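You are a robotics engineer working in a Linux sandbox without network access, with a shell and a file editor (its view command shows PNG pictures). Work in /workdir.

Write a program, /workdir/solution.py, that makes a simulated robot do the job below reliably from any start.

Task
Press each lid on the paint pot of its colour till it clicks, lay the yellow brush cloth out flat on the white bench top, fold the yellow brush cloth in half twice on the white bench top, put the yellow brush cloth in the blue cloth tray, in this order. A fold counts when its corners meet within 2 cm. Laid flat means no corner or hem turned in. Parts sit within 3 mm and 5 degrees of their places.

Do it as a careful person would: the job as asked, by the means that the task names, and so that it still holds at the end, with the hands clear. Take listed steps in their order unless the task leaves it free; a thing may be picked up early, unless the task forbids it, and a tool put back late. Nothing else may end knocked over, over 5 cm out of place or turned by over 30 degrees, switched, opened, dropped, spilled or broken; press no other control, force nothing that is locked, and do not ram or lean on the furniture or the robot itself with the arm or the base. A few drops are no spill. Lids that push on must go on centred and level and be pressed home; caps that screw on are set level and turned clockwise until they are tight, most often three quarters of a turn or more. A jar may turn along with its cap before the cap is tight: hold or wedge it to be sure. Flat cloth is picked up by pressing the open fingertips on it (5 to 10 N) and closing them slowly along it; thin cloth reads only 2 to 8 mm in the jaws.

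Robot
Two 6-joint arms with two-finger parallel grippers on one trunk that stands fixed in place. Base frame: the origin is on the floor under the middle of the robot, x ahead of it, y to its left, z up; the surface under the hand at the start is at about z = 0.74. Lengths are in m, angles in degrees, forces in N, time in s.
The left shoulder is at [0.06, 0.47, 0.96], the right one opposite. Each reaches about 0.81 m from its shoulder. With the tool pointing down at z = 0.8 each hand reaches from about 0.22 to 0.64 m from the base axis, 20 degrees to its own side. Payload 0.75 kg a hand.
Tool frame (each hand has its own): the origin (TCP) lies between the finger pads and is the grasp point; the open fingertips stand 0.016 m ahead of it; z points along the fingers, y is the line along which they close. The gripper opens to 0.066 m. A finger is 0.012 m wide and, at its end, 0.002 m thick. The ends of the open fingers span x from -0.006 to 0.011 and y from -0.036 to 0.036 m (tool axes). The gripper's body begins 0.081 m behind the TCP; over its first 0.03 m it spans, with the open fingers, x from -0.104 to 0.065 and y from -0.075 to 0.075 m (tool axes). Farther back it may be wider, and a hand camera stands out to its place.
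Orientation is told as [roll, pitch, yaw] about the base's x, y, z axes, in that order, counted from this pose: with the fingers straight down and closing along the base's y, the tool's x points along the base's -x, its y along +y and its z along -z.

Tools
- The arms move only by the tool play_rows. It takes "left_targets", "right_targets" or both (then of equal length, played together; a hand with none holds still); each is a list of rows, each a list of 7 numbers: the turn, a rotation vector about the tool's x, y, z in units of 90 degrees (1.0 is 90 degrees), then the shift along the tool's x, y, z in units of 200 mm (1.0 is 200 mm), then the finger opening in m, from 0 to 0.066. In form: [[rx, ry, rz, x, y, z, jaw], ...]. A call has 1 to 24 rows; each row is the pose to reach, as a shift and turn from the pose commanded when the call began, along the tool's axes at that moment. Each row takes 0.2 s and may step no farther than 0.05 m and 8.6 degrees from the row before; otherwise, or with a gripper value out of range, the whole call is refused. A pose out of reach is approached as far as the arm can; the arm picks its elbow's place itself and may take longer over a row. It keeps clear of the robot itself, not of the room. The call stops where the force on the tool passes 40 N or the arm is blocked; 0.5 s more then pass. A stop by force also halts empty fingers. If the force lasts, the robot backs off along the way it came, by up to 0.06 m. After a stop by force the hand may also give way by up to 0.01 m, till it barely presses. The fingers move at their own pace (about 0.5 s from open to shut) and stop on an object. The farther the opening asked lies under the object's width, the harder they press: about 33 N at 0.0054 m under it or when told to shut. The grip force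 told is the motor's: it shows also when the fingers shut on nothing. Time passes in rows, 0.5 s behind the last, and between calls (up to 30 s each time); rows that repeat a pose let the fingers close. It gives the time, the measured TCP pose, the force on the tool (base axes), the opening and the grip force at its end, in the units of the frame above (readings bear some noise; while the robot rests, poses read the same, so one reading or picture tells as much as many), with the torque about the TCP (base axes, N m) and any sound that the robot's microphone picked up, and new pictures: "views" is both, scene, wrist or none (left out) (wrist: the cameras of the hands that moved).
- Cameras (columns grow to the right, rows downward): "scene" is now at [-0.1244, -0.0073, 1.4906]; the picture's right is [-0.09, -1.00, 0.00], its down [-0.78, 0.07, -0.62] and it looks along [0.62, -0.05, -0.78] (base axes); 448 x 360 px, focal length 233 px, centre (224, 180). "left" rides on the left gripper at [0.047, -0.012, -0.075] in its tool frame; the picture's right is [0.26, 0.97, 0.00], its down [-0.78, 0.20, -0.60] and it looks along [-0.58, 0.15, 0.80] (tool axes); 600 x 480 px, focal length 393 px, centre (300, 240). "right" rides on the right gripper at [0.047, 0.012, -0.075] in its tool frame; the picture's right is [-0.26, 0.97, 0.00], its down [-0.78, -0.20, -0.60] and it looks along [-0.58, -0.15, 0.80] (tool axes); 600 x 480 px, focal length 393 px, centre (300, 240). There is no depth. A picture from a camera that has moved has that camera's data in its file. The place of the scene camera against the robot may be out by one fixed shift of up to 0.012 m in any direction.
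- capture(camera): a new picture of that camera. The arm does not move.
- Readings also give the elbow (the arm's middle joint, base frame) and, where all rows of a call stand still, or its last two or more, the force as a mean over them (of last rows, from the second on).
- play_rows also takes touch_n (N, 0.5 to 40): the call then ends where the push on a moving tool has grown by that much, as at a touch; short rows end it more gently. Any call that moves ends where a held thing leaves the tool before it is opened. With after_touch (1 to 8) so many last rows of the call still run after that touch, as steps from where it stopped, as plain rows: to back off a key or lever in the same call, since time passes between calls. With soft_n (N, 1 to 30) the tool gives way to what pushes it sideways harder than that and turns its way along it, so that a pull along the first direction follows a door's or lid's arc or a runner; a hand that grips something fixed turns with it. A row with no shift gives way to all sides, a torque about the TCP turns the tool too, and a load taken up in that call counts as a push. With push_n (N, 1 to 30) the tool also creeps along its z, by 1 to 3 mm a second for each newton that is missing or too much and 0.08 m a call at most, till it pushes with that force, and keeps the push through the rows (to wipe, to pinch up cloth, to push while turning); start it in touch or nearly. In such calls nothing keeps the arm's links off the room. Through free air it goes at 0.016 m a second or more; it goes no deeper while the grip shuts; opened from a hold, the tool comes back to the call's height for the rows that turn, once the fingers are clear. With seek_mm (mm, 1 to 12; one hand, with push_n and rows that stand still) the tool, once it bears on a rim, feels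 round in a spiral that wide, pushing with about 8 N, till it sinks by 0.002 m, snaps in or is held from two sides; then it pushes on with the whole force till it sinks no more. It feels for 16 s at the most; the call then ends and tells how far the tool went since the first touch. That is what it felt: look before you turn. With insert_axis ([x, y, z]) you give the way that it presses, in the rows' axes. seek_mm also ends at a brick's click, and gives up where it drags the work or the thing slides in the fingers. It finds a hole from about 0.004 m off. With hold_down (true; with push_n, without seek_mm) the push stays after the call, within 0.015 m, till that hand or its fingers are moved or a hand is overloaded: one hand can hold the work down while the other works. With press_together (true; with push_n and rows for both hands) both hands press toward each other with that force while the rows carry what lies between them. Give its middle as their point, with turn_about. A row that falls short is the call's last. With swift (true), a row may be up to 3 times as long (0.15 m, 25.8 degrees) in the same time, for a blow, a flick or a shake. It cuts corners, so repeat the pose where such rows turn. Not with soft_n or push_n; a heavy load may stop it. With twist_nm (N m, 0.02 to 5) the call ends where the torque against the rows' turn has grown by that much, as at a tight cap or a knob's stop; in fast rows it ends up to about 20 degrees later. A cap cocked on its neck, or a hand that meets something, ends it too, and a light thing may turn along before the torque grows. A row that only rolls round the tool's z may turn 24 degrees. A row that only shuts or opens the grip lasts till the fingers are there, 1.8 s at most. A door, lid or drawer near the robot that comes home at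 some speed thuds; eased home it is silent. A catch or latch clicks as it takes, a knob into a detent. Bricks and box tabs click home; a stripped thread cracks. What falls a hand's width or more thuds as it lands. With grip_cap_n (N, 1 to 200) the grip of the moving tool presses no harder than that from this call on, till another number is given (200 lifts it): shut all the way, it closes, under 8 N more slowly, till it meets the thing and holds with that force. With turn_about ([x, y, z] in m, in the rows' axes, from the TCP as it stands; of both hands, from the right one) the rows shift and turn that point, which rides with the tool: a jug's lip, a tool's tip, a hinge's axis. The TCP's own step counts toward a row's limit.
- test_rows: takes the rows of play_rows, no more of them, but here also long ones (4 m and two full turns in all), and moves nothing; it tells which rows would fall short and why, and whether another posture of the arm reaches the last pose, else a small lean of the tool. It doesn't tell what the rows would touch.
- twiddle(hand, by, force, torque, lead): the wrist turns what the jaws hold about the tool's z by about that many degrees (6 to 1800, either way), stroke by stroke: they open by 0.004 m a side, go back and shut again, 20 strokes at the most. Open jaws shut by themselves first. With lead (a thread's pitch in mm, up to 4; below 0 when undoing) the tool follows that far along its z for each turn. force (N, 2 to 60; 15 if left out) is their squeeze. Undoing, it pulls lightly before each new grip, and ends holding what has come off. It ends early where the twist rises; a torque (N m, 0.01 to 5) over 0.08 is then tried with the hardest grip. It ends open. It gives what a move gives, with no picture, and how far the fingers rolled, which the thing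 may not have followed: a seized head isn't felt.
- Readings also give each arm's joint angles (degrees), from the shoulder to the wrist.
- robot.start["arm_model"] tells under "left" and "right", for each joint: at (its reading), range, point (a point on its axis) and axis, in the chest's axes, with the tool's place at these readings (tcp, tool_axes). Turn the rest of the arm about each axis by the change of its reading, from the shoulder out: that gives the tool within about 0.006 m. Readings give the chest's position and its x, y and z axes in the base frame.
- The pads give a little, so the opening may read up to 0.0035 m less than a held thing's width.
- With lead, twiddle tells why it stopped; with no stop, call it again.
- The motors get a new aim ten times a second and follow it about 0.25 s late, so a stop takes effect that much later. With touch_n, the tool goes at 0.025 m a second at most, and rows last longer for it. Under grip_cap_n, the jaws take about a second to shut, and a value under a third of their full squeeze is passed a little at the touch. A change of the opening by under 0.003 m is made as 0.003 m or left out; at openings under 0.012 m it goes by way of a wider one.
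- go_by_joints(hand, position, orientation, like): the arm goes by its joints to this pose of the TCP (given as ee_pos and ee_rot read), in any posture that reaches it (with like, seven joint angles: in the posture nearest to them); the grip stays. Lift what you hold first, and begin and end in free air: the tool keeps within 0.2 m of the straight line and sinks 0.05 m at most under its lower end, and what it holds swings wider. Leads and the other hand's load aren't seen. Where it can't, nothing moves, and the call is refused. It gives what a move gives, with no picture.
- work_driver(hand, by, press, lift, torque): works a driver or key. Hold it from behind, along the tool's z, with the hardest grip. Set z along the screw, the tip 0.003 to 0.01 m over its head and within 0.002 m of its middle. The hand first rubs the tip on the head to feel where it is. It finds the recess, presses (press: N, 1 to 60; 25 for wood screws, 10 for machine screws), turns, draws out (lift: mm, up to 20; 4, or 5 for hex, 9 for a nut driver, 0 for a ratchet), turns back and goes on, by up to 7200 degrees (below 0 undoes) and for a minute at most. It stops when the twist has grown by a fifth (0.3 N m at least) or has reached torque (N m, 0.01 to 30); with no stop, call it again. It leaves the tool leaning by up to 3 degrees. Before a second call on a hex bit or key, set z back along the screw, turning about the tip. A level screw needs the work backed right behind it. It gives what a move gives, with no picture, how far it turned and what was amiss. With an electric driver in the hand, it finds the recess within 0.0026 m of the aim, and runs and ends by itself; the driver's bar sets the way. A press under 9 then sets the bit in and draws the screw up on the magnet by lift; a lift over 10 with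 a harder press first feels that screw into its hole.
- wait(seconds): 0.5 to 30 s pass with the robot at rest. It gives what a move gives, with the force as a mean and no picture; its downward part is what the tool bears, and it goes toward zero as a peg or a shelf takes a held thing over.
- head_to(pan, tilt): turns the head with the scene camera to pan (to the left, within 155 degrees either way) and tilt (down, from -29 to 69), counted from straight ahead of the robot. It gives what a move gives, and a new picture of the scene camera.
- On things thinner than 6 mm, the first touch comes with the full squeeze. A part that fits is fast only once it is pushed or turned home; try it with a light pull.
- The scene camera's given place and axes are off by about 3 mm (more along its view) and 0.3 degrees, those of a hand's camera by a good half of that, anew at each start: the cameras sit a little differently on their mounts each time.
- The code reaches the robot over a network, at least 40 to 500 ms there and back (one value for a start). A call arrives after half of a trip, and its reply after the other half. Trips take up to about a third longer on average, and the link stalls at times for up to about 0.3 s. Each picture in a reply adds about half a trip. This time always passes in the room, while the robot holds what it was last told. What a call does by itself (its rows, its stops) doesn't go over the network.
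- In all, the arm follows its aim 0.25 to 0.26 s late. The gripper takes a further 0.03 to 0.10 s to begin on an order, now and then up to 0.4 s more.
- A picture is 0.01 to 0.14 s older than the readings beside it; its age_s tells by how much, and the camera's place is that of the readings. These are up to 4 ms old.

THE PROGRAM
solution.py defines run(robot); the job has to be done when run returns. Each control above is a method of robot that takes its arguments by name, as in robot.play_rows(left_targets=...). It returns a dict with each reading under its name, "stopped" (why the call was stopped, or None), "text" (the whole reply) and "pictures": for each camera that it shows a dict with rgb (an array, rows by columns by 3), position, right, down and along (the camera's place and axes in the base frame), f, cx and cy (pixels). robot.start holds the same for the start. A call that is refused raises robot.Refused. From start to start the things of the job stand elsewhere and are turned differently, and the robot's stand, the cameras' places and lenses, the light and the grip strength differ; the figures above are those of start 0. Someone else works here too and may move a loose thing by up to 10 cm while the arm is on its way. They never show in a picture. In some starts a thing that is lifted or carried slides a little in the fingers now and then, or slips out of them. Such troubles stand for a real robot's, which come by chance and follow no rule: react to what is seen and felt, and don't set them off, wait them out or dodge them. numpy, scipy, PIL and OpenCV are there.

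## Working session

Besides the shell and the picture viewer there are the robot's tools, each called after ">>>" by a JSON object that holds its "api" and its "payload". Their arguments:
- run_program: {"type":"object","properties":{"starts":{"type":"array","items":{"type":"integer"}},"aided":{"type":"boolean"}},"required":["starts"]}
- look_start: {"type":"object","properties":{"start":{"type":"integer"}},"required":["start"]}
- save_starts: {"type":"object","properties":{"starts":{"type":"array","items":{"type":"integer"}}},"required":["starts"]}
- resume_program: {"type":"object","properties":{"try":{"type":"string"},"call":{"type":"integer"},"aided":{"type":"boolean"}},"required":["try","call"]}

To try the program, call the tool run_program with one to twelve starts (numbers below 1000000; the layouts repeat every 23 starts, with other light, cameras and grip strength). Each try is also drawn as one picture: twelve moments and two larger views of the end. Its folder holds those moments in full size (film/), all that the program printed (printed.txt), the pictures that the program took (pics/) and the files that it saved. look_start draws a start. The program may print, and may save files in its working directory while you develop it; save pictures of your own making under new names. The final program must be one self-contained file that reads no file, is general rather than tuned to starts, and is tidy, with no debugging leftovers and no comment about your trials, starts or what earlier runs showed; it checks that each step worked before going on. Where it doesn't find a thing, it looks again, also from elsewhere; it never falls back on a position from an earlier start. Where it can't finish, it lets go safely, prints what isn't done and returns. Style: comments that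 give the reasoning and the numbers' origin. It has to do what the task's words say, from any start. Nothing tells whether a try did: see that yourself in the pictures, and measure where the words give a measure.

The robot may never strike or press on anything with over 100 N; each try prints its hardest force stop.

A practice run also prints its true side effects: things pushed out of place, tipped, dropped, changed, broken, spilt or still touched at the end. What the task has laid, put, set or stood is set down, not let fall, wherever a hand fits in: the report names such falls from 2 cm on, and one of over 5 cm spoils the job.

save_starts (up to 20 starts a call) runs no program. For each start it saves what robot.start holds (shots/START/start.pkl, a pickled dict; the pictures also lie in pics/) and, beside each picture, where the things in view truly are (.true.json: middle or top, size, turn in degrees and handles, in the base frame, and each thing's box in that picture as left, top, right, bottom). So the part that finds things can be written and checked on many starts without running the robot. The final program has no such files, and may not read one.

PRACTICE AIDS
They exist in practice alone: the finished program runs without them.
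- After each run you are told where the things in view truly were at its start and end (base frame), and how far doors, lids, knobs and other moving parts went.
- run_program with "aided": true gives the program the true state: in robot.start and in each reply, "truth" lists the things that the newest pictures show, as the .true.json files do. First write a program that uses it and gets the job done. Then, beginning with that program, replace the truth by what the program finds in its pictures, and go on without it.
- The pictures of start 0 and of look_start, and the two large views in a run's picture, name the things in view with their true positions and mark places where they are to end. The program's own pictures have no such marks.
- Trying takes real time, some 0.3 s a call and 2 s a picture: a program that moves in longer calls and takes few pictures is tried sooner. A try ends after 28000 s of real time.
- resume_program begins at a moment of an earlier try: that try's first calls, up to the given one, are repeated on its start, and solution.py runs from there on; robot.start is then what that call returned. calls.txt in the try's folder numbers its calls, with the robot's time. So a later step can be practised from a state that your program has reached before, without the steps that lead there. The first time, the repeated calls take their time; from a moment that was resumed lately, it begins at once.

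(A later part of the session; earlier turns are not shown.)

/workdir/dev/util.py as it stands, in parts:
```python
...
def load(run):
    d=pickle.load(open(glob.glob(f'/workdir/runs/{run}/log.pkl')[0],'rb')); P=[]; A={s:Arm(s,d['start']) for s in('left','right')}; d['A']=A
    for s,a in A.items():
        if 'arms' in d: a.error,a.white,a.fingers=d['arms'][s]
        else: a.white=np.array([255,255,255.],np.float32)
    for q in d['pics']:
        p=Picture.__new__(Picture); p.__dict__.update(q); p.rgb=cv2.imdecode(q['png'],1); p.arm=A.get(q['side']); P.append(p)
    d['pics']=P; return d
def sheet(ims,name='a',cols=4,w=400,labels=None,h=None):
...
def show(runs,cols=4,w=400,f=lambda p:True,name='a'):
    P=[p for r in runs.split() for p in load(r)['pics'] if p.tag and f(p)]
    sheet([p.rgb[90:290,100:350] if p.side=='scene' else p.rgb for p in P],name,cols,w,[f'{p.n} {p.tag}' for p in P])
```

```bash
cd /workdir; cat src/30_round.py src/40_lids.py
```

```text
# ---------------------------------------------------------------- seeing lids and pots

COLOURS = ("red", "green", "blue", "black")
LID_HEIGHT = 0.011
LID_SINK = 0.0035   # a lid's top stands this high over the rim once it is home
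LID_LEVEL, RIM_LEVEL = 0.758, 0.782   # usual heights of a loose lid's top and of a pot's rim
# What shows of each as edges: radius of the top circle; radius and depth of a second circle,
# and whether that shows on the near side (a lid's foot) or on the far side (the paint).
LID = (0.0229, 0.0229, 0.0102, 1)
POT = (0.0183, 0.0183, 0.0062, -1)
GOOD_FIT = 0.57   # a true lid or pot scores 0.65 to 0.9, anything else 0.5 at most


class Round:
    """A lid or a pot's mouth: the middle of its top, and its upward axis."""

    def __init__(self, shape, top, axis=UP):
        self.shape, self.top, self.axis = shape, np.asarray(top, float), unit(axis)
        self.score = 0.0    # share of its edges that were found in the pictures

    @property
    def tilt(self):
        return np.degrees(np.arccos(min(self.axis[2], 1.0)))

    def changed(self, change):
        """Shifted by change[:3] and tipped by change[3:] about its middle."""
        half = self.shape[2] / 2
        axis = unit(self.axis + [change[3], change[4], 0])
        return Round(self.shape, self.top + change[:3] + half * (axis - self.axis), axis)

    def spokes(self, count=48):
        first = unit(np.cross([0, 1, 0], self.axis))
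        angles = np.linspace(0, 2 * np.pi, count, endpoint=False)[:, None]
        return np.cos(angles) * first + np.sin(angles) * np.cross(self.axis, first)

    def edges(self, wider=0.0):
        top_radius, low_radius, depth, _ = self.shape
        spokes = self.spokes()
        return np.vstack([self.top + (top_radius + wider) * spokes,
                          self.top - depth * self.axis + (low_radius + wider) * spokes])

    def shown(self, picture):
        """Which of the edge points the picture can show."""
        spokes, points = self.spokes(), self.edges()
        facing = (spokes * unit(picture.position - points[len(spokes):])).sum(1) * self.shape[3]
        pixels = picture.pixels(points)
        inside = np.all((pixels > 3) & (pixels < np.array(picture.rgb.shape[1::-1]) - 4), axis=1)
        return np.r_[np.ones(len(spokes), bool), facing > 0.08] & inside & (sample(picture.hidden(), pixels) < 0.5)

    def may_be(self, colour, pictures):
        """False if its face clearly has another colour; glare may leave it with none."""
        face = self.top - (self.shape is POT) * self.shape[2] * self.axis + 0.011 * self.spokes()
        seen = [sample(picture.balanced(), picture.pixels(face)) for picture in pictures]
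        hues = colour_scores(np.array(seen))[..., :3].mean((0, 1))
        return hues.max() < 0.25 or COLOURS[hues.argmax()] == colour


def sample(image, pixels):
    """An image's values between its pixels."""
    flat = np.asarray(pixels, np.float32).reshape(-1, pixels.shape[-2], 2).clip(-9, 9999)
    values = cv2.remap(image, flat, None, cv2.INTER_LINEAR, borderMode=cv2.BORDER_REPLICATE)
    return values.reshape(pixels.shape[:-1] + image.shape[2:])


def colour_scores(colours):
    """For balanced colours, how much they look red, green, blue and black (0 to 1). The lead
    of a channel over the other two is 0.5 or more on paint, and under 0.2 on wood and cloth."""
    most = colours.max(-1, keepdims=True)
    lead = (colours - np.maximum(np.roll(colours, 1, -1), np.roll(colours, 2, -1))) / (most + 0.08)
    grey = 1 - ((most - colours.min(-1, keepdims=True)) / (most + 0.08) / 0.35).clip(0, 1)
    return np.concatenate([((lead - 0.15) / 0.2).clip(0, 1), ((0.7 - most) / 0.35).clip(0, 1) * grey ** 0.5], -1)


def edge_profiles(thing, picture, reach, bias):
    """Edge strength (0 to 1) along the outward normal of each edge point, `reach` pixels either way."""
    pixels = picture.pixels(thing.edges())
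    rings = pixels.reshape(2, -1, 2)
    along = (np.roll(rings, -1, 1) - np.roll(rings, 1, 1)).reshape(-1, 2)
    normals = unit(along[:, ::-1] * [-1, 1])
    offsets = np.arange(-reach, reach + 0.1, 0.5)
    # Averaging along the edge quiets the grain and the lids' ribs.
    values = sum(sample(picture.smooth(), pixels[:, None] + (offsets[:, None] + bias) * normals[:, None]
                        + share * along[:, None]) for share in (-0.15, 0, 0.15)) / 3
    slope = norm(np.gradient(values, 0.5, axis=1)) / (values.mean((1, 2))[:, None] + 25)
    return pixels, normals, offsets, slope / (slope + 0.05)


def fit_round(guess, pictures, spread):
    """Move `guess` onto the edges in the pictures. `spread` is how far its middle (x, y, z)
    and the lean of its axis (x, y) may be off. Blur and overexposure shrink what is dark by up
    to two pixels, so each picture has such a bias as one more unknown."""
    change = np.zeros(5 + len(pictures))
    prior = np.diag(1 / np.square(list(spread) + [0.4] * len(pictures)))
    for window in (0.003, 0.002, 0.0015, 0.001, 0.0007, 0.0005, 0.0005):
        thing = guess.changed(change)
        moved = [guess.changed(change[:5] + 1e-4 * step).edges() for step in np.eye(5)]
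        slopes, misses, scores = [], [], []
        for index, picture in enumerate(pictures):
            shown = thing.shown(picture)
            sigma = max(window * picture.focal / norm(thing.top - picture.position), 1.2)
            pixels, normals, offsets, strength = edge_profiles(thing, picture, np.ceil(2 * sigma), change[5 + index])
            peaks = (strength >= np.roll(strength, 1, 1)) & (strength > np.roll(strength, -1, 1))
            peaks[:, [0, -1]] = False
            worth = (strength * peaks * np.exp(-0.5 * (offsets / sigma) ** 2))[shown]
            slope = np.zeros((len(pixels), len(change)))
            slope[:, :5] = np.array([((picture.pixels(m) - pixels) * normals).sum(1) for m in moved]).T / 1e-4
            slope[:, 5 + index] = 1
            slopes.append(slope[shown])
            misses.append(offsets[worth.argmax(1)])
            scores.append(worth.max(1))
        if sum(map(len, scores)) < 30:
            return Round(guess.shape, guess.top, guess.axis)
        slopes, misses, scores = map(np.concatenate, (slopes, misses, scores))
        weighted = slopes.T * scores ** 2
        change = change + np.linalg.solve(weighted @ slopes + prior, weighted @ misses - prior @ change)
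    thing = guess.changed(change)
    thing.score = scores.mean()
    return thing


def centre_round(guess, pictures, reach, heights=(0,)):
    """Shift `guess` by `reach` at most, and up by one of `heights`, to where it has the most edge under it."""
    steps = np.arange(-reach, reach + 1e-4, 0.001 if reach <= 0.005 else 0.002)
    shifts = np.array(list(itertools.product(steps, steps, heights)))
    total = np.zeros(len(shifts))
    for picture in pictures:
        shown = guess.shown(picture)
        if shown.any():
            inner, outer = (sample(picture.smooth(), picture.pixels(guess.edges(w)[shown] + shifts[:, None]))
                            for w in (-0.0017, 0.001))
            step = norm(np.log((outer + 25) / (inner + 25)))
            total += (step / (step + 0.5)).sum(1)
    return guess.changed([*shifts[total.argmax()], 0, 0])


def find_round(guess, pictures, reach=0.012, heights=(0,)):
    """The best fit near `guess`, tried also level and leaning 17 degrees each way: a lid or the
    strip may rest on the edge of the board."""
    guess = centre_round(guess, pictures, reach, heights)
    leans = [np.zeros(3)] + [UP + 0.3 * heading(angle) - guess.axis for angle in range(0, 360, 60)]
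    fits = [fit_round(centre_round(guess.changed([0, 0, 0, *lean[:2]]), pictures, 0.003), pictures,
                      [0.01, 0.01, 0.004, 0.2, 0.2]) for lean in leans + [UP - guess.axis] * int(guess.tilt > 5)]
    return max(fits, key=lambda fit: fit.score)


LID_GRID = Grid(0.18, 0.72, -0.2, 0.6, 0.002)
# Fingertips (x, y) and the way the camera looks: each place is seen from several sides,
# since glare can turn a lid white from one of them.
SURVEY = [((0.33, 0.54), -90), ((0.47, 0.50), -90), ((0.26, 0.34), 10), ((0.25, 0.14), -10),
          ((0.32, 0.03), 90), ((0.44, 0.07), 90)]


def survey(rig, arm, aside=0.0):
    """Find all lids and open pots: ({colour: lid}, {colour: pot})."""
    pictures = []
    rig.rise(arm, 0.9)
    for (x, y), yaw in SURVEY:
        try:
            rig.swing(arm, [x + abs(aside), y + aside, 0.98], tool_axes(yaw))
        except Setback:
            continue
        rig.wait()
        pictures.append(rig.look(arm))
    return lids_and_pots(pictures)


def lids_and_pots(pictures):
    level = (LID_LEVEL + RIM_LEVEL - POT[2]) / 2
    rays = [unit(LID_GRID.everywhere(level) - picture.position) for picture in pictures]
    seen = np.array([(picture.from_above(1 - picture.hidden(), LID_GRID, level) > 0.99) & (ray[..., 2] < -0.55)
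                     for picture, ray in zip(pictures, rays)])[..., None]
    scores = [colour_scores(picture.from_above(picture.balanced(), LID_GRID, level)) for picture in pictures]
    shares = (scores * seen).sum(0) / (seen.sum(0) + 0.3)
    lids, pots = {}, {}
    for index, colour in enumerate(COLOURS):
        # Spots of that colour about a lid wide; each is then tried as a lid and as a pot.
        # Black comes last, for shadows and glare make false spots of it.
        spots = blur(shares[..., index], 4) - blur(shares[..., index], 16)
        peaks = np.argwhere((spots == ndimage.maximum_filter(spots, 21)) & (spots > 0.09))
        for cell in sorted(peaks, key=lambda cell: -spots[tuple(cell)])[:10]:
            guesses = [Round(shape, LID_GRID.points(cell[::-1], z)) for shape, z in ((LID, LID_LEVEL), (POT, RIM_LEVEL))]
            views = sorted((picture for picture in pictures if guesses[0].shown(picture).sum() > 40),
                           key=lambda picture: norm(picture.position - guesses[0].top))[:3]
            if not views or (colour in lids and colour in pots):
                continue
            fit = max((find_round(guess, views, 0.02, (-0.008, -0.004, 0, 0.004)) for guess in guesses),
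                      key=lambda fit: fit.score)
            known = any(norm((fit.top - other.top)[:2]) < 0.025 for other in [*lids.values(), *pots.values()])
            if fit.score > GOOD_FIT and not known and fit.may_be(colour, views):
                (lids if fit.shape is LID else pots).setdefault(colour, fit)
    return lids, pots


# ---------------------------------------------------------------- the lids

OVER_POTS = 0.825    # fingertips this high clear the pots and the crumpled cloth
GRIP_DEPTH = 0.0075  # the fingertips reach this far down a lid's 11 mm side


def upright_to(axis):
    """The shortest rotation that takes the vertical to `axis`."""
    across = np.cross(UP, axis)
    return turn(unit(across) * np.arcsin(min(norm(across), 1.0)))


def look_aslant(rig, arm, target, yaws, height=OVER_POTS):
    """A picture of `target` from 40 degrees off the vertical, where a lean shows well;
    looking along the first of `yaws` that the arm can."""
    for yaw in yaws:
        position, axes = target + 0.07 * UP - 0.09 * heading(yaw), tool_axes(yaw)
        if arm.can(position, axes):
            rig.travel(arm, position, axes, height, OPEN)
            return [rig.look(arm)]
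    return []


def measure_lid(rig, arm, colour, guess):
    """The lid near `guess`, from two sides; None if it isn't there."""
    out = arm.outward(guess.top)
    pictures = look_aslant(rig, arm, guess.top, out + np.array([10, 40, 70, 100]))
    pictures += look_aslant(rig, arm, guess.top, out - np.array([60, 40, 90, 20]))
    lid = find_round(guess, pictures) if pictures else guess
    return lid if pictures and lid.score > GOOD_FIT and lid.may_be(colour, pictures) else None


def placing_hold(arm, pot, others):
    """The yaw for setting a lid on this pot, with the fingers clear of its neighbours, and how
    the hand has to lean from the lid's axis (about the closing line) to reach that far."""
    out = arm.outward(pot.top)
    for lean in range(0, 41, 5):
        for yaw in sorted(out + np.arange(-100, 101, 10), key=lambda yaw: -finger_room(pot, yaw, others, 0.06)):
            hold = turn(np.radians(lean) * heading(-90))
            axes = upright_to(pot.axis) @ turn(np.radians(yaw) * UP) @ hold @ FINGERS_DOWN
            # The pot is looked at from 10 cm back, with the lid in hand.
            if all(arm.can(pot.top + up * UP - back * heading(yaw), axes) for back, up in ((-0.008, 0), (0.1, 0.04))):
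                return yaw, hold
    raise Setback("a pot is out of reach")


def finger_room(thing, yaw, others, enough):
    """How far the open fingers round `thing` stay from the middles of the others."""
    fingers = thing.top + np.outer([-0.045, -0.03, 0.03, 0.045], heading(yaw + 90))
    return min([enough] + [norm((fingers - other.top)[:, :2]).min() for other in others
                           if norm((other.top - thing.top)[:2]) > 0.02])


def pick_lid(rig, arm, lid, hold, near_yaw, others):
    """Grip the lid, as square to its own axis as the arm can, and lift it a little.
    Returns the lid's axis in the tool's axes, or None if it isn't held."""
    choices = sorted(near_yaw + np.arange(-90, 91, 10),
                     key=lambda yaw: abs(yaw - near_yaw) * 1e-5 - finger_room(lid, yaw, others, 0.04))
    for share, yaw in itertools.product((1, 0.5, 0), choices):
        axis = unit(UP + share * (lid.axis - UP))
        axes = upright_to(axis) @ turn(np.radians(yaw) * UP) @ hold @ FINGERS_DOWN
        if arm.can(lid.top - GRIP_DEPTH * axis, axes):
            break
    else:
        raise Setback("a lid is out of reach")
    rig.travel(arm, lid.top + 0.03 * axis, axes, OVER_POTS, OPEN)
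    # A last look from right above: it may have been moved meanwhile.
    picture = rig.look(arm)
    lid = fit_round(centre_round(lid, [picture], 0.004), [picture], [0.004, 0.004, 0.0005, 0.02, 0.02])
    if lid.score < GOOD_FIT:
        return None
    rig.go(arm, lid.top + 0.006 * axis, jaw=0.06, speed=0.08)
    rig.settle(arm)
    rig.go(arm, lid.top - GRIP_DEPTH * axis, speed=0.04)
    # Closing 10 mm under its width gives the full squeeze.
    rig.move({arm: [Way(jaw=0.048), Way(jaw=0.035)]}, speed=0.05)
    if holds_lid(arm):
        rig.shift(arm, 0.015 * axis, speed=0.05)
    if not holds_lid(arm):
        return let_go(rig, arm)
    return unit(axes.T @ lid.axis * [1, 0, 1])   # the pads square it to the closing line


def holds_lid(arm):
    return arm.jaw < 0.04 and abs(arm.width - 2 * LID[0]) < 0.003


def let_go(rig, arm):
    rig.move({arm: [Way(jaw=0.05), Way(jaw=0.06), Way(arm.aimed[0] - 0.02 * arm.aimed[1][:, 2])]}, speed=0.05)


def lid_in_hand(picture, gripped):
    """The held lid's top and axis, in the tool's axes from the fingertips; None if it doesn't show."""
    axis = picture.tool @ gripped
    guess = Round(LID, picture.tip + GRIP_DEPTH * axis, axis)
    lid = fit_round(centre_round(guess, [picture], 0.005), [picture], [0.004, 0.004, 0.003, 0.1, 0.1])
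    if lid.score < GOOD_FIT + 0.05:
        lid = max(lid, find_round(guess, [picture]), key=lambda fit: fit.score)
    return (picture.tool.T @ (lid.top - picture.tip), picture.tool.T @ lid.axis) if lid.score > GOOD_FIT - 0.1 else None


def set_lid(rig, arm, colour, pot, yaw, hold, gripped):
    """Carry the held lid to its pot and leave it there. Returns the pot as measured, or None
    if the lid was lost or the pot wasn't where it had been."""
    axes = upright_to(pot.axis) @ turn(np.radians(yaw) * UP) @ hold @ FINGERS_DOWN
    pictures = []
    # From these places the camera sees the whole pot past the lid.
    for back, up in ((0.1, 0.04), (0.08, 0.022)):
        rig.travel(arm, pot.top + up * UP - back * heading(yaw), axes, pot.top[2] + 0.022, speed=0.1)
        if not holds_lid(arm):
            return None
        pictures.append(rig.look(arm))
    pot = find_round(pot, pictures)
    if pot.score < GOOD_FIT or not pot.may_be(colour, pictures):
        return None
    # Aim, then look at the lid again just over the rim: it may have slid in the fingers.
    for gap in (0.008, 0.002):
        held = lid_in_hand(pictures[-1], gripped)
        if held is None or not holds_lid(arm):
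            return None
        top, axis = held
        across = np.cross(axes @ axis, pot.axis)
        axes = turn(unit(across) * np.arcsin(norm(across))) @ axes
        seat = pot.top - axes @ top
        rig.go(arm, seat + (LID_HEIGHT + gap) * pot.axis, axes, speed=0.08)
        if gap > 0.005:
            pictures.append(rig.look(arm))
    rig.settle(arm, within=0.0005)
    # Stop 2 mm short of where it rests, so that it can't snap unheard between two calls.
    rig.go(arm, seat + (LID_SINK + 0.003) * pot.axis, speed=0.015)
    let_go(rig, arm)
    return pot


def press_lid(rig, arm, lid, yaw, force):
    """Press on the middle of the lid with the nearly shut fingertips, straight down, so that
    the strip doesn't slide. It is all one call, for only then is the snap reported."""
    rig.travel(arm, lid.top + 0.012 * UP, tool_axes(yaw), lid.top[2] + 0.02, 0.014, speed=0.1)
    rig.settle(arm)
    rig.go(arm, lid.top, speed=0.03)
    rig.move({arm: [Way(push=-force * UP), Way(), Way(), Way(push=-force / 2 * UP)]})
    rig.move({arm: [Way(push=0 * UP), Way(lid.top + 0.02 * UP)]}, speed=0.04)


def lid_on_pot(rig, arm, pot, yaw):
    """The lid that lies on this pot, or None."""
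    pictures = look_aslant(rig, arm, pot.top, yaw + np.array([0, 20, -20, 40, -40]))
    lid = find_round(Round(LID, pot.top + (LID_SINK + 0.003) * pot.axis, pot.axis), pictures, 0.008)
    return lid if lid.score > GOOD_FIT else None


def close_pot(rig, arm, colour, lid, pot, others):
    """One attempt. Returns whether the lid is home, and else the lid if it is known where it lies."""
    yaw, hold = placing_hold(arm, pot, others)
    lid = measure_lid(rig, arm, colour, lid)
    gripped = lid and pick_lid(rig, arm, lid, hold, yaw, others)
    if gripped is None:
        return False, None
    home = arm.aimed
    rig.heard = ""
    pot = set_lid(rig, arm, colour, pot, yaw, hold, gripped)
    if pot is None:
        if holds_lid(arm):   # put it back before looking round
            rig.travel(arm, *home, RIM_LEVEL + 0.022, speed=0.1)
            rig.shift(arm, 0.0145 * home[1][:, 2], speed=0.03)
        let_go(rig, arm)
        return False, None
    # Such lids take about 15 N; the soft arm loses some 5 N as the lid sinks.
    for force in (28, 34, None):
        if "snap" in rig.heard:
            return True, None
        lid = lid_on_pot(rig, arm, pot, yaw)
        if lid is None or norm(np.cross(lid.top - pot.top, pot.axis)) > 0.009:
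            return False, lid
        if force:
            press_lid(rig, arm, lid, yaw, force)
    # No snap was heard. If it lies level and low after two such presses, it is home all the same.
    low = (lid.top - pot.top) @ pot.axis < LID_SINK + 0.0015
    return bool(low and lid.axis @ pot.axis > np.cos(np.radians(5))), lid


def close_pots(rig):
    arm = rig.left
    lids, pots = survey(rig, arm)
    for colour in COLOURS:
        for attempt in range(6):
            if colour in lids and colour in pots:
                done, lid = close_pot(rig, arm, colour, lids[colour], pots[colour], [*lids.values(), *pots.values()])
                if done:
                    del lids[colour]
                    break
                if lid is not None:
                    lids[colour] = lid
                    continue
            lids, found = survey(rig, arm, (0.0, -0.06, 0.04)[attempt % 3])
            pots.update(found)
        else:
            raise Setback(f"the {colour} lid isn't on its pot")
    park(rig, arm)
```

```bash
cd /workdir; cat build.sh dev/proxy.py dev/xc.py dev/x11.py dev/cache.py | cut -c1-260; cat dev/trace.py dev/util.py dev/lg dev/calls.py dev/mkstate.py dev/mkcache.py
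```

```text
#!/bin/bash
# build.sh final | build.sh dev/xN.py [more files]
cd /workdir
if [ "$1" = final ]; then cat src/*.py > solution.py; else cat src/*.py dev/proxy.py dev/state.py "$@" > solution.py; fi
cat src/*.py > dev/sol.py; python3 -m py_compile solution.py; date


# ==== development only
import pickle, time, builtins, traceback, os
class Proxy:
    def __init__(s,robot):
        s._r=robot; s.start=robot.start; s.Refused=robot.Refused; s.log=[('start',{},dict(robot.start))]; s.truth={}; s.t0=time.time(); s.n=0; s.states={}
        s._note(robot.start)
    def _note(s,r):
        s.t=r.get('t',getattr(s,'t',0))
        for t in r.get('truth') or []: s.truth[t['name']]=t
    def __getattr__(s,name):
        def call(**kw):
            s.n+=1
            if RIG: s.states[s.n-1]={a.side:(a.aim,a.command,a.jaw,a.push) for a in RIG[0].arms}
            r=getattr(s._r,name)(**kw); s._note(r); d=dict(r)
            if d.get('pictures'): d['pictures']={c:{k:v for k,v in p.items() if k!='rgb'} for c,p in d['pictures'].items()}
            s.log.append((name,kw,d))
            if 'left_ee_pos' in r:
                extra=[x for x in r['text'].split('\n') if not x.startswith(('left','right','t:','chest','head pan'))]
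                if extra: say('   >>',' | '.join(extra)[:200])
            return r
        return call
LOG=open('log.txt','w'); PX=None; PICS=[]; NOTES=[]
def fmt(a):
    if isinstance(a,np.ndarray): return np.array2string(a,precision=4,suppress_small=True,max_line_width=200).replace('\n','')
    if isinstance(a,(float,np.floating)): return '%.4g'%a
    if isinstance(a,(list,tuple)): return '['+', '.join(fmt(x) for x in a)+']'
    return str(a)
def say(*a): print('[%d %.0f/%.0f]'%(PX.n,PX.t,time.time()-PX.t0),*map(fmt,a),file=LOG,flush=True)
_look=Rig.look
def _look2(s,arm=None):
    p=_look(s,arm); p.n=PX.n; p.truth={t['name']:t for t in PX.log[-1][2].get('truth') or []}; p.tag=getattr(PX,'__dict__').get('tag',''); PICS.append(p); return p
Rig.look=_look2
def tag(t): PX.tag=t; say('##',t)
def dump():
    if RIG: PX.states[PX.n]={a.side:(a.aim,a.command,a.jaw,a.push) for a in RIG[0].arms}
    out=[]
    for p in PICS:
        d={k:v for k,v in p.__dict__.items() if k in('focal','centre','told','position','axes','joints','width','tip','tool','n','truth','tag')}
        d['png']=cv2.imencode('.png',p.rgb)[1]; d['side']=p.arm.side if p.arm else 'scene'; out.append(d)
    st={k:v for k,v in PX.start.items() if k!='pictures'}
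    pickle.dump(dict(pics=out,calls=PX.log[1:],states=PX.states,n0=PX.__dict__.get('n0',0),start=st,notes=NOTES,arms={a.side:(a.error,a.white,a.fingers) for a in RIG[0].arms} if RIG else None),open('log.pkl','wb'))
RIG=[]
_init=Rig.__init__
def _init2(s,r): _init(s,r); RIG.append(s)
Rig.__init__=_init2
def run(robot):
    global PX
    PX=Proxy(robot)
    try: main(PX)
    except Exception: say(traceback.format_exc()); print(traceback.format_exc().strip().split("\n")[-1][-90:])
    finally: say('end'); dump()

def resumed(robot):
    """Rig for a resumed try; STATES comes from dev/mkstate.py. None when the try begins afresh."""
    if robot.start.get('t',1)==0: return None
    import base64,zlib
    r=robot._r.wait(seconds=.5); S=pickle.loads(zlib.decompress(base64.b85decode(STATES)))
    s=min(S,key=lambda s:abs(s['t']-r['t'])+1000*norm(np.array(s['pos'])-np.r_[r['left_ee_pos'],r['right_ee_pos']]))
    robot.start=s['start']; robot.n=s['n']+1; robot.n0=s['n']+1; rig=Rig(robot); rig.take(r); robot._note(r)
    for a in rig.arms:
        a.error,a.white,a.fingers=s['arms'][a.side]
        if s['state']: a.aim,a.command,a.jaw,a.push=s['state'][a.side]
        else: a.aim=a.q.copy(); rig.swing(a,a.position,a.axes)
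    say('resumed',s['run'],s['n']); return rig
def cloth(): return PX.truth['yellow brush cloth']
def own(): return np.array(cloth()['own_corners'])
def st(t):
    tag(t); RIG[0].look(); c=cloth(); o=own()
    say(t,'own',o,'open',c['lies_open'],'top',c['top_z'],'w',[a.width for a in RIG[0].arms],'d',[norm(o-a.position).round(3) for a in RIG[0].arms])
trace('take_tail tip_of hold_diagonal hold_short_side')
_ab=abreast
def abreast(rig,yaw,*s,**k):
    _ab(rig,yaw,*s,**k)
    if yaw==70: rig.wait(); st('ab')
def main(robot):
    rig=Rig(robot); quick_calibrate(rig); st('start')
    arm=rig.right; p=np.array(cloth()['centre']); p[1]-=.02
    pinch(rig,{arm:free_grip(rig,arm,p)},.035); say('w',arm.width)
    L=hold_diagonal(rig,arm); st('diag'); y=-.07
    hold_short_side(rig,L,y); st('pinched')
    abreast(rig,35,([.38,y,.97],.22),([.33,y,1.19],.24)); rig.wait(1); st('two')
    abreast(rig,35,([.25,y,1.16],.24),([.56,y,.84],.24),([.58,y,.78],.24)); st('laid')
    rig.move({a:[Way(jaw=.03)] for a in rig.arms},speed=.05); 
    for a in rig.arms: rig.shift(a,[-.02,0.05*a.sign,.12]); park(rig,a)
    st('free')
CAL=b'c%1Cr3%n#nbujQ52OP!y99Km{L_3Pgt{Ox@1YdQtSGdAuS6z{ZipmPh1yOXlEBGMYVwT;jSMf1KBqpq{NFEv^Q9}})@_|N_m`{zb#8_&gpYJh59c7&P?!4=9`gYZ+(=)wT=l5f|)6@N*?&|6@J>6B+$wAk={P1$A7gy9bt={?4<#Tr}A6?(HFt_P*y|{H@?rz8SW1%#Rg}F2527j=d-r9@n7UrHYoM&#+Xv%4a4gc73+Q6ACzOb_&(&A?&!?zZ

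def quick_calibrate(rig):
    import base64,zlib
    C=pickle.loads(zlib.decompress(base64.b85decode(CAL))); s=rig.robot.start
    me=np.array(s['left_joint angles']+s['right_joint angles'])
    name,(key,arms)=min(C.items(),key=lambda kv:norm(np.array(kv[1][0])-me))
    if norm(np.array(key)-me)>0.25: return calibrate(rig)
    say('cached',name); PX.name=name
    for a in rig.arms:
        a.error,a.white,m=arms[a.side]; a.fingers=np.unpackbits(m).reshape(480,600)>0
    for a in rig.arms: rig.swing(a,[0.32,0.42*a.sign,1.02],tool_axes())
def short(r):
    if isinstance(r,Round): return '<%s top %s tilt %.0f s%.2f>'%('lid' if r.shape is LID else 'pot',fmt(r.top),r.tilt,r.score)
    if isinstance(r,dict): return '{'+' '.join('%s:%s'%(getattr(k,'side',k),short(v)) for k,v in r.items())+'}'
    if isinstance(r,(tuple,list)): return '('+' '.join(short(x) for x in r[:8])+')'
    if isinstance(r,np.ndarray) and r.size>12: return 'arr'
    if isinstance(r,Arm): return r.side
    if isinstance(r,Picture): return 'pic%d'%r.n
    s=fmt(r); return '.' if s.startswith('<') else s
def trace(names,args=False):
    for name in names.split():
        def wrapf(f,name=name):
            def g(*a,**k):
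                old=PX.__dict__.get('tag',''); PX.tag=name
                if args: say(name+'<-',short(a[1:]))
                r=f(*a,**k); PX.tag=old; say(name,'->',short(r)); return r
            return g
        globals()[name]=wrapf(globals()[name])
def truth_line(*names):
    try:
        RIG[0].look(); say('TRUTH',*[(n,PX.truth[n]['centre'],PX.truth[n].get('tilt')) for n in names if n in PX.truth])
    except Exception as e: say('no truth',e)
import pickle,numpy as np,cv2,glob
from sol import *
np.set_printoptions(suppress=True,linewidth=200,precision=4)
class FakeArm:
    def __init__(s,side): s.side=side; s.sign=1 if side=='left' else -1
def load(run):
    d=pickle.load(open(glob.glob(f'/workdir/runs/{run}/log.pkl')[0],'rb')); P=[]; A={s:Arm(s,d['start']) for s in('left','right')}; d['A']=A
    for s,a in A.items():
        if 'arms' in d: a.error,a.white,a.fingers=d['arms'][s]
        else: a.white=np.array([255,255,255.],np.float32)
    for q in d['pics']:
        p=Picture.__new__(Picture); p.__dict__.update(q); p.rgb=cv2.imdecode(q['png'],1); p.arm=A.get(q['side']); P.append(p)
    d['pics']=P; return d
def sheet(ims,name='a',cols=4,w=400,labels=None,h=None):
    T=[]; h=h or int(w*ims[0].shape[0]/ims[0].shape[1])
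    for k,im in enumerate(ims):
        if im.dtype==bool: im=im*255
        im=np.clip(im,0,255).astype(np.uint8)
        if im.ndim==2: im=np.dstack([im]*3)
        im=np.ascontiguousarray(im[:,:,::-1])
        im=cv2.resize(im,(w,h),interpolation=cv2.INTER_AREA if w<im.shape[1] else cv2.INTER_CUBIC)
        cv2.putText(im,str(labels[k] if labels else k),(4,16),0,0.5,(0,0,255),2); T.append(im)
    while len(T)%cols: T.append(T[0]*0)
    cv2.imwrite(f'/workdir/dev/{name}.png',np.vstack([np.hstack(T[i:i+cols]) for i in range(0,len(T),cols)]))
def show(runs,cols=4,w=400,f=lambda p:True,name='a'):
    P=[p for r in runs.split() for p in load(r)['pics'] if p.tag and f(p)]
    sheet([p.rgb[90:290,100:350] if p.side=='scene' else p.rgb for p in P],name,cols,w,[f'{p.n} {p.tag}' for p in P])
#!/bin/bash
# lg run [regex] [width]
sed -e 's/ \+/ /g' -e 's/\[ /[/g' /workdir/runs/$1/log.txt | grep -E "${2:-.}" | cut -c1-${3:-170}
import sys
from util import *
d=load(sys.argv[1]); n0=d.get('n0',0); A=d['A']
for k,(n,kw,o) in enumerate(d['calls']):
    i=k+1+n0
    if int(sys.argv[2])<=i<=int(sys.argv[3]) and 'left_ee_pos' in o:
        s=''
        for side in sys.argv[4].split(',') if len(sys.argv)>4 else ('left','right'):
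            a=A[side]; a.read(o); aim=a.true_pose(d['states'][i][side][0])[0] if i in d['states'] else a.position
            l,y=lean_and_yaw(a.axes)
            s+=' %s p%s e%s l%.0f y%.0f w%.1f F%s'%(side[0],a.position.round(3),((a.position-aim)*1000).round(),np.degrees(norm(l)),y,a.width*1000,a.force.round())
        print(i,n[:4],len(kw.get('left_targets') or kw.get('right_targets') or []),'t%.0f'%o['t'],' '.join(s.split()),o['stopped'] or '')
# mkstate.py run:call ... -> dev/state.py
import sys,pickle,zlib,base64
S=[]
for a in sys.argv[1:]:
    run,n=a.split(':'); n=int(n); d=pickle.load(open(f'/workdir/runs/{run}/log.pkl','rb')); n0=d.get('n0',0)
    r=[c[2] for c in d['calls'][:n-n0] if 'left_ee_pos' in c[2]][-1]
    st={k:v for k,v in d['start'].items() if k not in('text','truth')}
    S.append(dict(run=run,n=n,t=r['t'],pos=list(r['left_ee_pos'])+list(r['right_ee_pos']),start=st,arms=d['arms'],state=d.get('states',{}).get(n)))
open('/workdir/dev/state.py','w').write('STATES=%r\n'%base64.b85encode(zlib.compress(pickle.dumps(S))))
# caches calibration results by start (development only)
import pickle,glob,zlib,base64,numpy as np
C={}
for f in sorted(glob.glob('/workdir/runs/*/log.pkl')):
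    if int(f.split('/')[-2][:3])<11: continue
    d=pickle.load(open(f,'rb'))
    if d.get('n0',0) or not d.get('arms') or d['arms']['left'][1] is None: continue
    key=tuple(np.round(d['start']['left_joint angles']+d['start']['right_joint angles'],1).tolist())
    C[f.split('/')[-2].split('_')[1]]=(key,{s:(e,w,np.packbits(m)) for s,(e,w,m) in d['arms'].items()})
print(sorted(C))
open('/workdir/dev/cache.py','w').write('CAL=%r\n'%base64.b85encode(zlib.compress(pickle.dumps(C)))+'''
def quick_calibrate(rig):
    import base64,zlib
    C=pickle.loads(zlib.decompress(base64.b85decode(CAL))); s=rig.robot.start
    me=np.array(s['left_joint angles']+s['right_joint angles'])
    name,(key,arms)=min(C.items(),key=lambda kv:norm(np.array(kv[1][0])-me))
    if norm(np.array(key)-me)>0.25: return calibrate(rig)
    say('cached',name); PX.name=name
    for a in rig.arms:
        a.error,a.white,m=arms[a.side]; a.fingers=np.unpackbits(m).reshape(480,600)>0
    for a in rig.arms: rig.swing(a,[0.32,0.42*a.sign,1.02],tool_axes())
''')
```

```bash
cd /workdir; dev/lg 020_start22 . 220 | tail -32; cd dev; python3 calls.py 020_start22 50 60; python3 -c "
from util import *
show('020_start2 020_start16',cols=5,w=380,f=lambda p:p.side=='scene')
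"
```

```text
[50 104/277] ## ab
[51 104/278] ab own [[0.394 -0.179 0.88 ] [0.404 0.177 1.072] [0.423 0.013 0.846] [0.402 -0.336 1.063]] open 0.2 top 1.088 w [0.0017, 0.002] d [[0.392 0.018 0.264 0.508], [0.225 0.488 0.39 0.025]]
[53 110/290] ## ab
[54 110/291] ab own [[0.347 -0.183 0.744] [0.475 0.161 0.857] [0.407 0.025 0.741] [0.471 -0.321 0.842]] open 0.37 top 0.867 w [0.0017, 0.002] d [[0.374 0.017 0.177 0.477], [0.193 0.457 0.341 0.026]]
[55 110/292] tip_of -> ([0.3765 0.0345 0.74 ] [0.9627 -0.2706 0. ])
[57 117/306] Traceback (most recent call last):
 File "solution.py", line 1369, in run
 try: main(PX)
 ~~~~^^^^
 File "solution.py", line 1434, in main
 hold_short_side(rig,L,y); st('pinched')
 ~~~~~~~~~~~~~~~^^^^^^^^^
 File "solution.py", line 1412, in g
 r=f(*a,**k); PX.tag=old; say(name,'->',short(r)); return r
 File "solution.py", line 1315, in hold_short_side
 pinch(rig, {arm: corner_hold(rig, arm, tip, inward)}, 0.044)
 ~~~~~~~~~~~^^^^^^^^^^^^^^^^^^^^^^^
 File "solution.py", line 1286, in corner_hold
 rig.travel(arm, *viewpoint(*free_grip(rig, arm, tip + inset * inward)), OVER_ALL, OPEN)
 ~~~~~~~~~~^^^^^^^^^^^^^^^^^^^^^^^^^^^^^^^^^^^^^^^^^^^^^^^^^^^^^^^^^^^^^^^^^^^^^^^^^^^^^
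 File "solution.py", line 513, in travel
 self.move({arm: [Way(at_height(start, max(height, start[2]))),
 ~~~~~~~~~^^^^^^^^^^^^^^^^^^^^^^^^^^^^^^^^^^^^^^^^^^^^^^^^^^^^^
 Way(at_height(position, max(height, position[2])), axes, jaw), Way(position)]}, speed)
 ^^^^^^^^^^^^^^^^^^^^^^^^^^^^^^^^^^^^^^^^^^^^^^^^^^^^^^^^^^^^^^^^^^^^^^^^^^^^^^^^^^^^^^
 File "solution.py", line 461, in move
 self.play(rows, **options)
 ~~~~~~~~~^^^^^^^^^^^^^^^^^
 File "solution.py", line 479, in play
 raise Setback(reply["stopped"] or "an arm couldn't follow its path")
<run_path>.Setback: an arm couldn't follow its path
[57 117/306] end
50 wait 0 t104 l p[0.399 0.172 1.055] e[-1. 1. -5.] l0 y-70 w1.7 F[-1. -0. -1.] r p[ 0.402 -0.311 1.063] e[2. 0. 3.] l0 y70 w2.0 F[2. 1. 0.] 
52 play 18 t108 l p[0.471 0.157 0.841] e[1. 1. 1.] l0 y-70 w1.7 F[-2. 1. -0.] r p[ 0.471 -0.295 0.84 ] e[1. 1. 0.] l0 y70 w2.0 F[ 0. 0. -0.] 
53 wait 0 t110 l p[0.471 0.156 0.841] e[1. 1. 1.] l0 y-70 w1.7 F[-2. 1. -1.] r p[ 0.471 -0.295 0.84 ] e[1. 1. 0.] l0 y70 w2.0 F[ 1. 0. -0.] 
56 play 12 t114 l p[0.47 0.157 0.84 ] e[ 0. 1. -0.] l0 y-20 w1.7 F[ 1. 0. -0.] r p[ 0.468 -0.296 0.919] e[-2. 0. -1.] l0 y70 w66.0 F[ 1. 0. -0.] 
57 play 13 t117 l p[0.47 0.157 0.84 ] e[ 0. 1. -0.] l0 y-20 w1.7 F[-1. 1. 0.] r p[ 0.34 -0.088 0.828] e[0. 0. 0.] l37 y55 w66.0 F[ 0. -0. 1.] 
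```

View /workdir/dev/a.png

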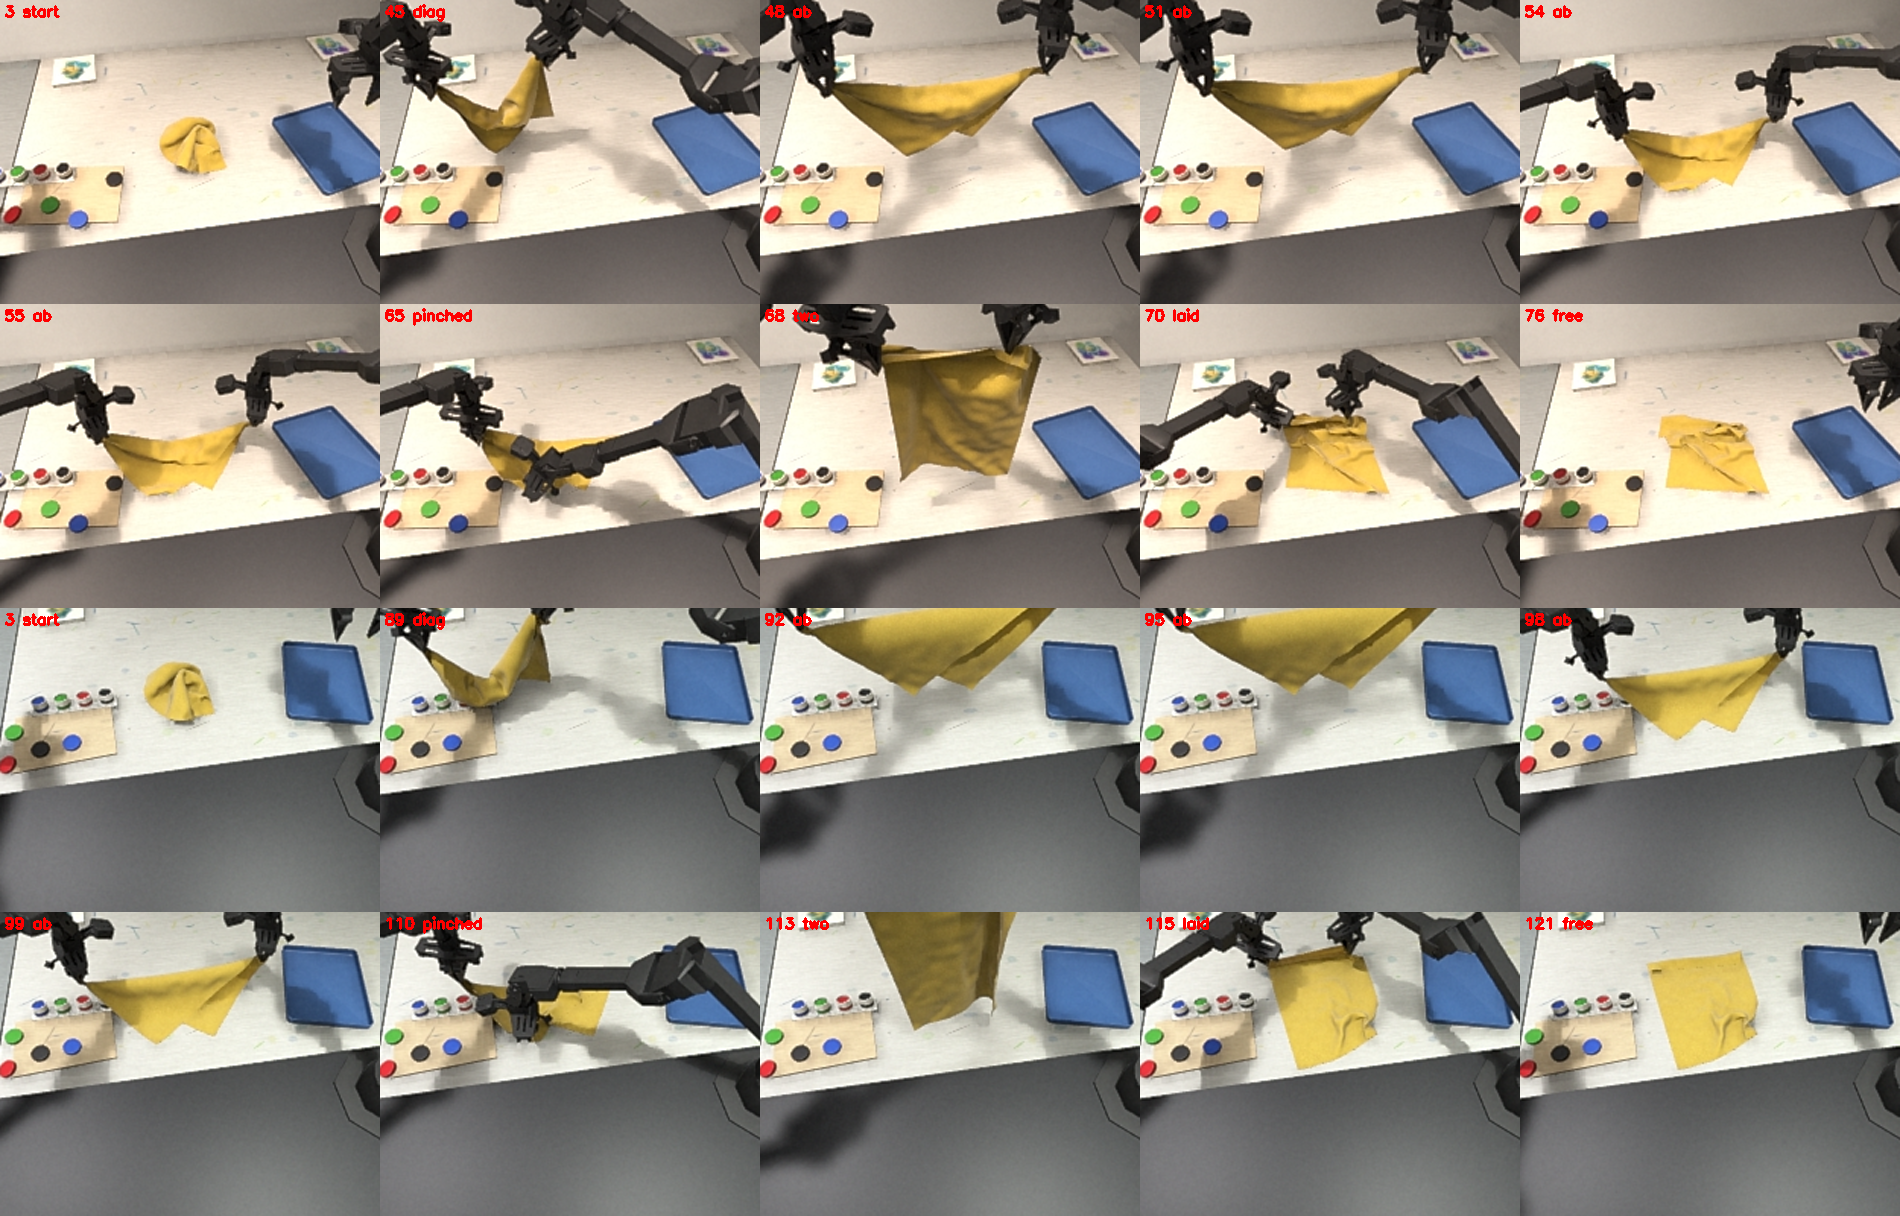

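```bash
cd /workdir/dev; python3 -c "
from util import *
d=load('020_start22'); print(d['calls'][56][2]['text'][:300]); print([l for l in d['calls'][56][2]['text'].split('\n') if 'joint' in l or 'reach' in l])
print(d['pics'][0].truth['yellow brush cloth'])
P=[p for r in ('020_start2','020_start16') for p in load(r)['pics'] if p.side!='scene' and p.tag in ('ab','hold_short_side')]
print(len(P))
sheet([p.rgb for p in P],'a',3,600,[p.n for p in P])
"; ls ../runs/020_start16 ../runs/020_start16/film
```

```text
t: 116.8
left_ee_pos: [0.4744, 0.1507, 0.8566]
left_ee_rot: [-2.0, -2.3, -17.8]
left_force: [-1.1, 0.8, 0.4]
left_torque: [-0.04, -0.03, -0.1]
left_width: 0.0017
left_gripper_force: 27.7
left_joint angles: [37.2, 38.0, 0.0, 72.1, 1.2, 67.0, 18.8]
left_elbow: [0.2448, 0.33, 1.1601]
right_ee_pos: [0.3
['left_joint angles: [37.2, 38.0, 0.0, 72.1, 1.2, 67.0, 18.8]', 'right_joint angles: [51.4, 16.9, 0.0, 122.5, 14.9, 1.9, -14.3]', "right hand out of reach, approached as far as the arm can: row 10 (row 10: the arm can't take that pose from this posture; short by 0.005 m and 0.0 degrees)", "right joints allow a turn about the tool's z of: [200.0, -210.0]"]
{'name': 'yellow brush cloth', 'centre': [0.457, -0.088, 0.762], 'corners': [[0.347, -0.066, 0.775], [0.377, -0.17, 0.745], [0.527, -0.15, 0.766], [0.538, -0.001, 0.753]], 'top_z': 0.809, 'own_corners': [[0.377, -0.17, 0.745], [0.474, -0.104, 0.741], [0.532, -0.009, 0.741], [0.395, -0.103, 0.761]], 'lies_open': 0.24}
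2
../runs/020_start16:
calls.txt
film
film.png
log.pkl
log.txt
pics
printed.txt
solution.py

../runs/020_start16/film:
00_0s.png
01_16s.png
02_40s.png
03_61s.png
04_86s.png
05_105s.png
06_137s.png
07_163s.png
08_195s.png
09_206s.png
10_239s.png
11_257s.png
```

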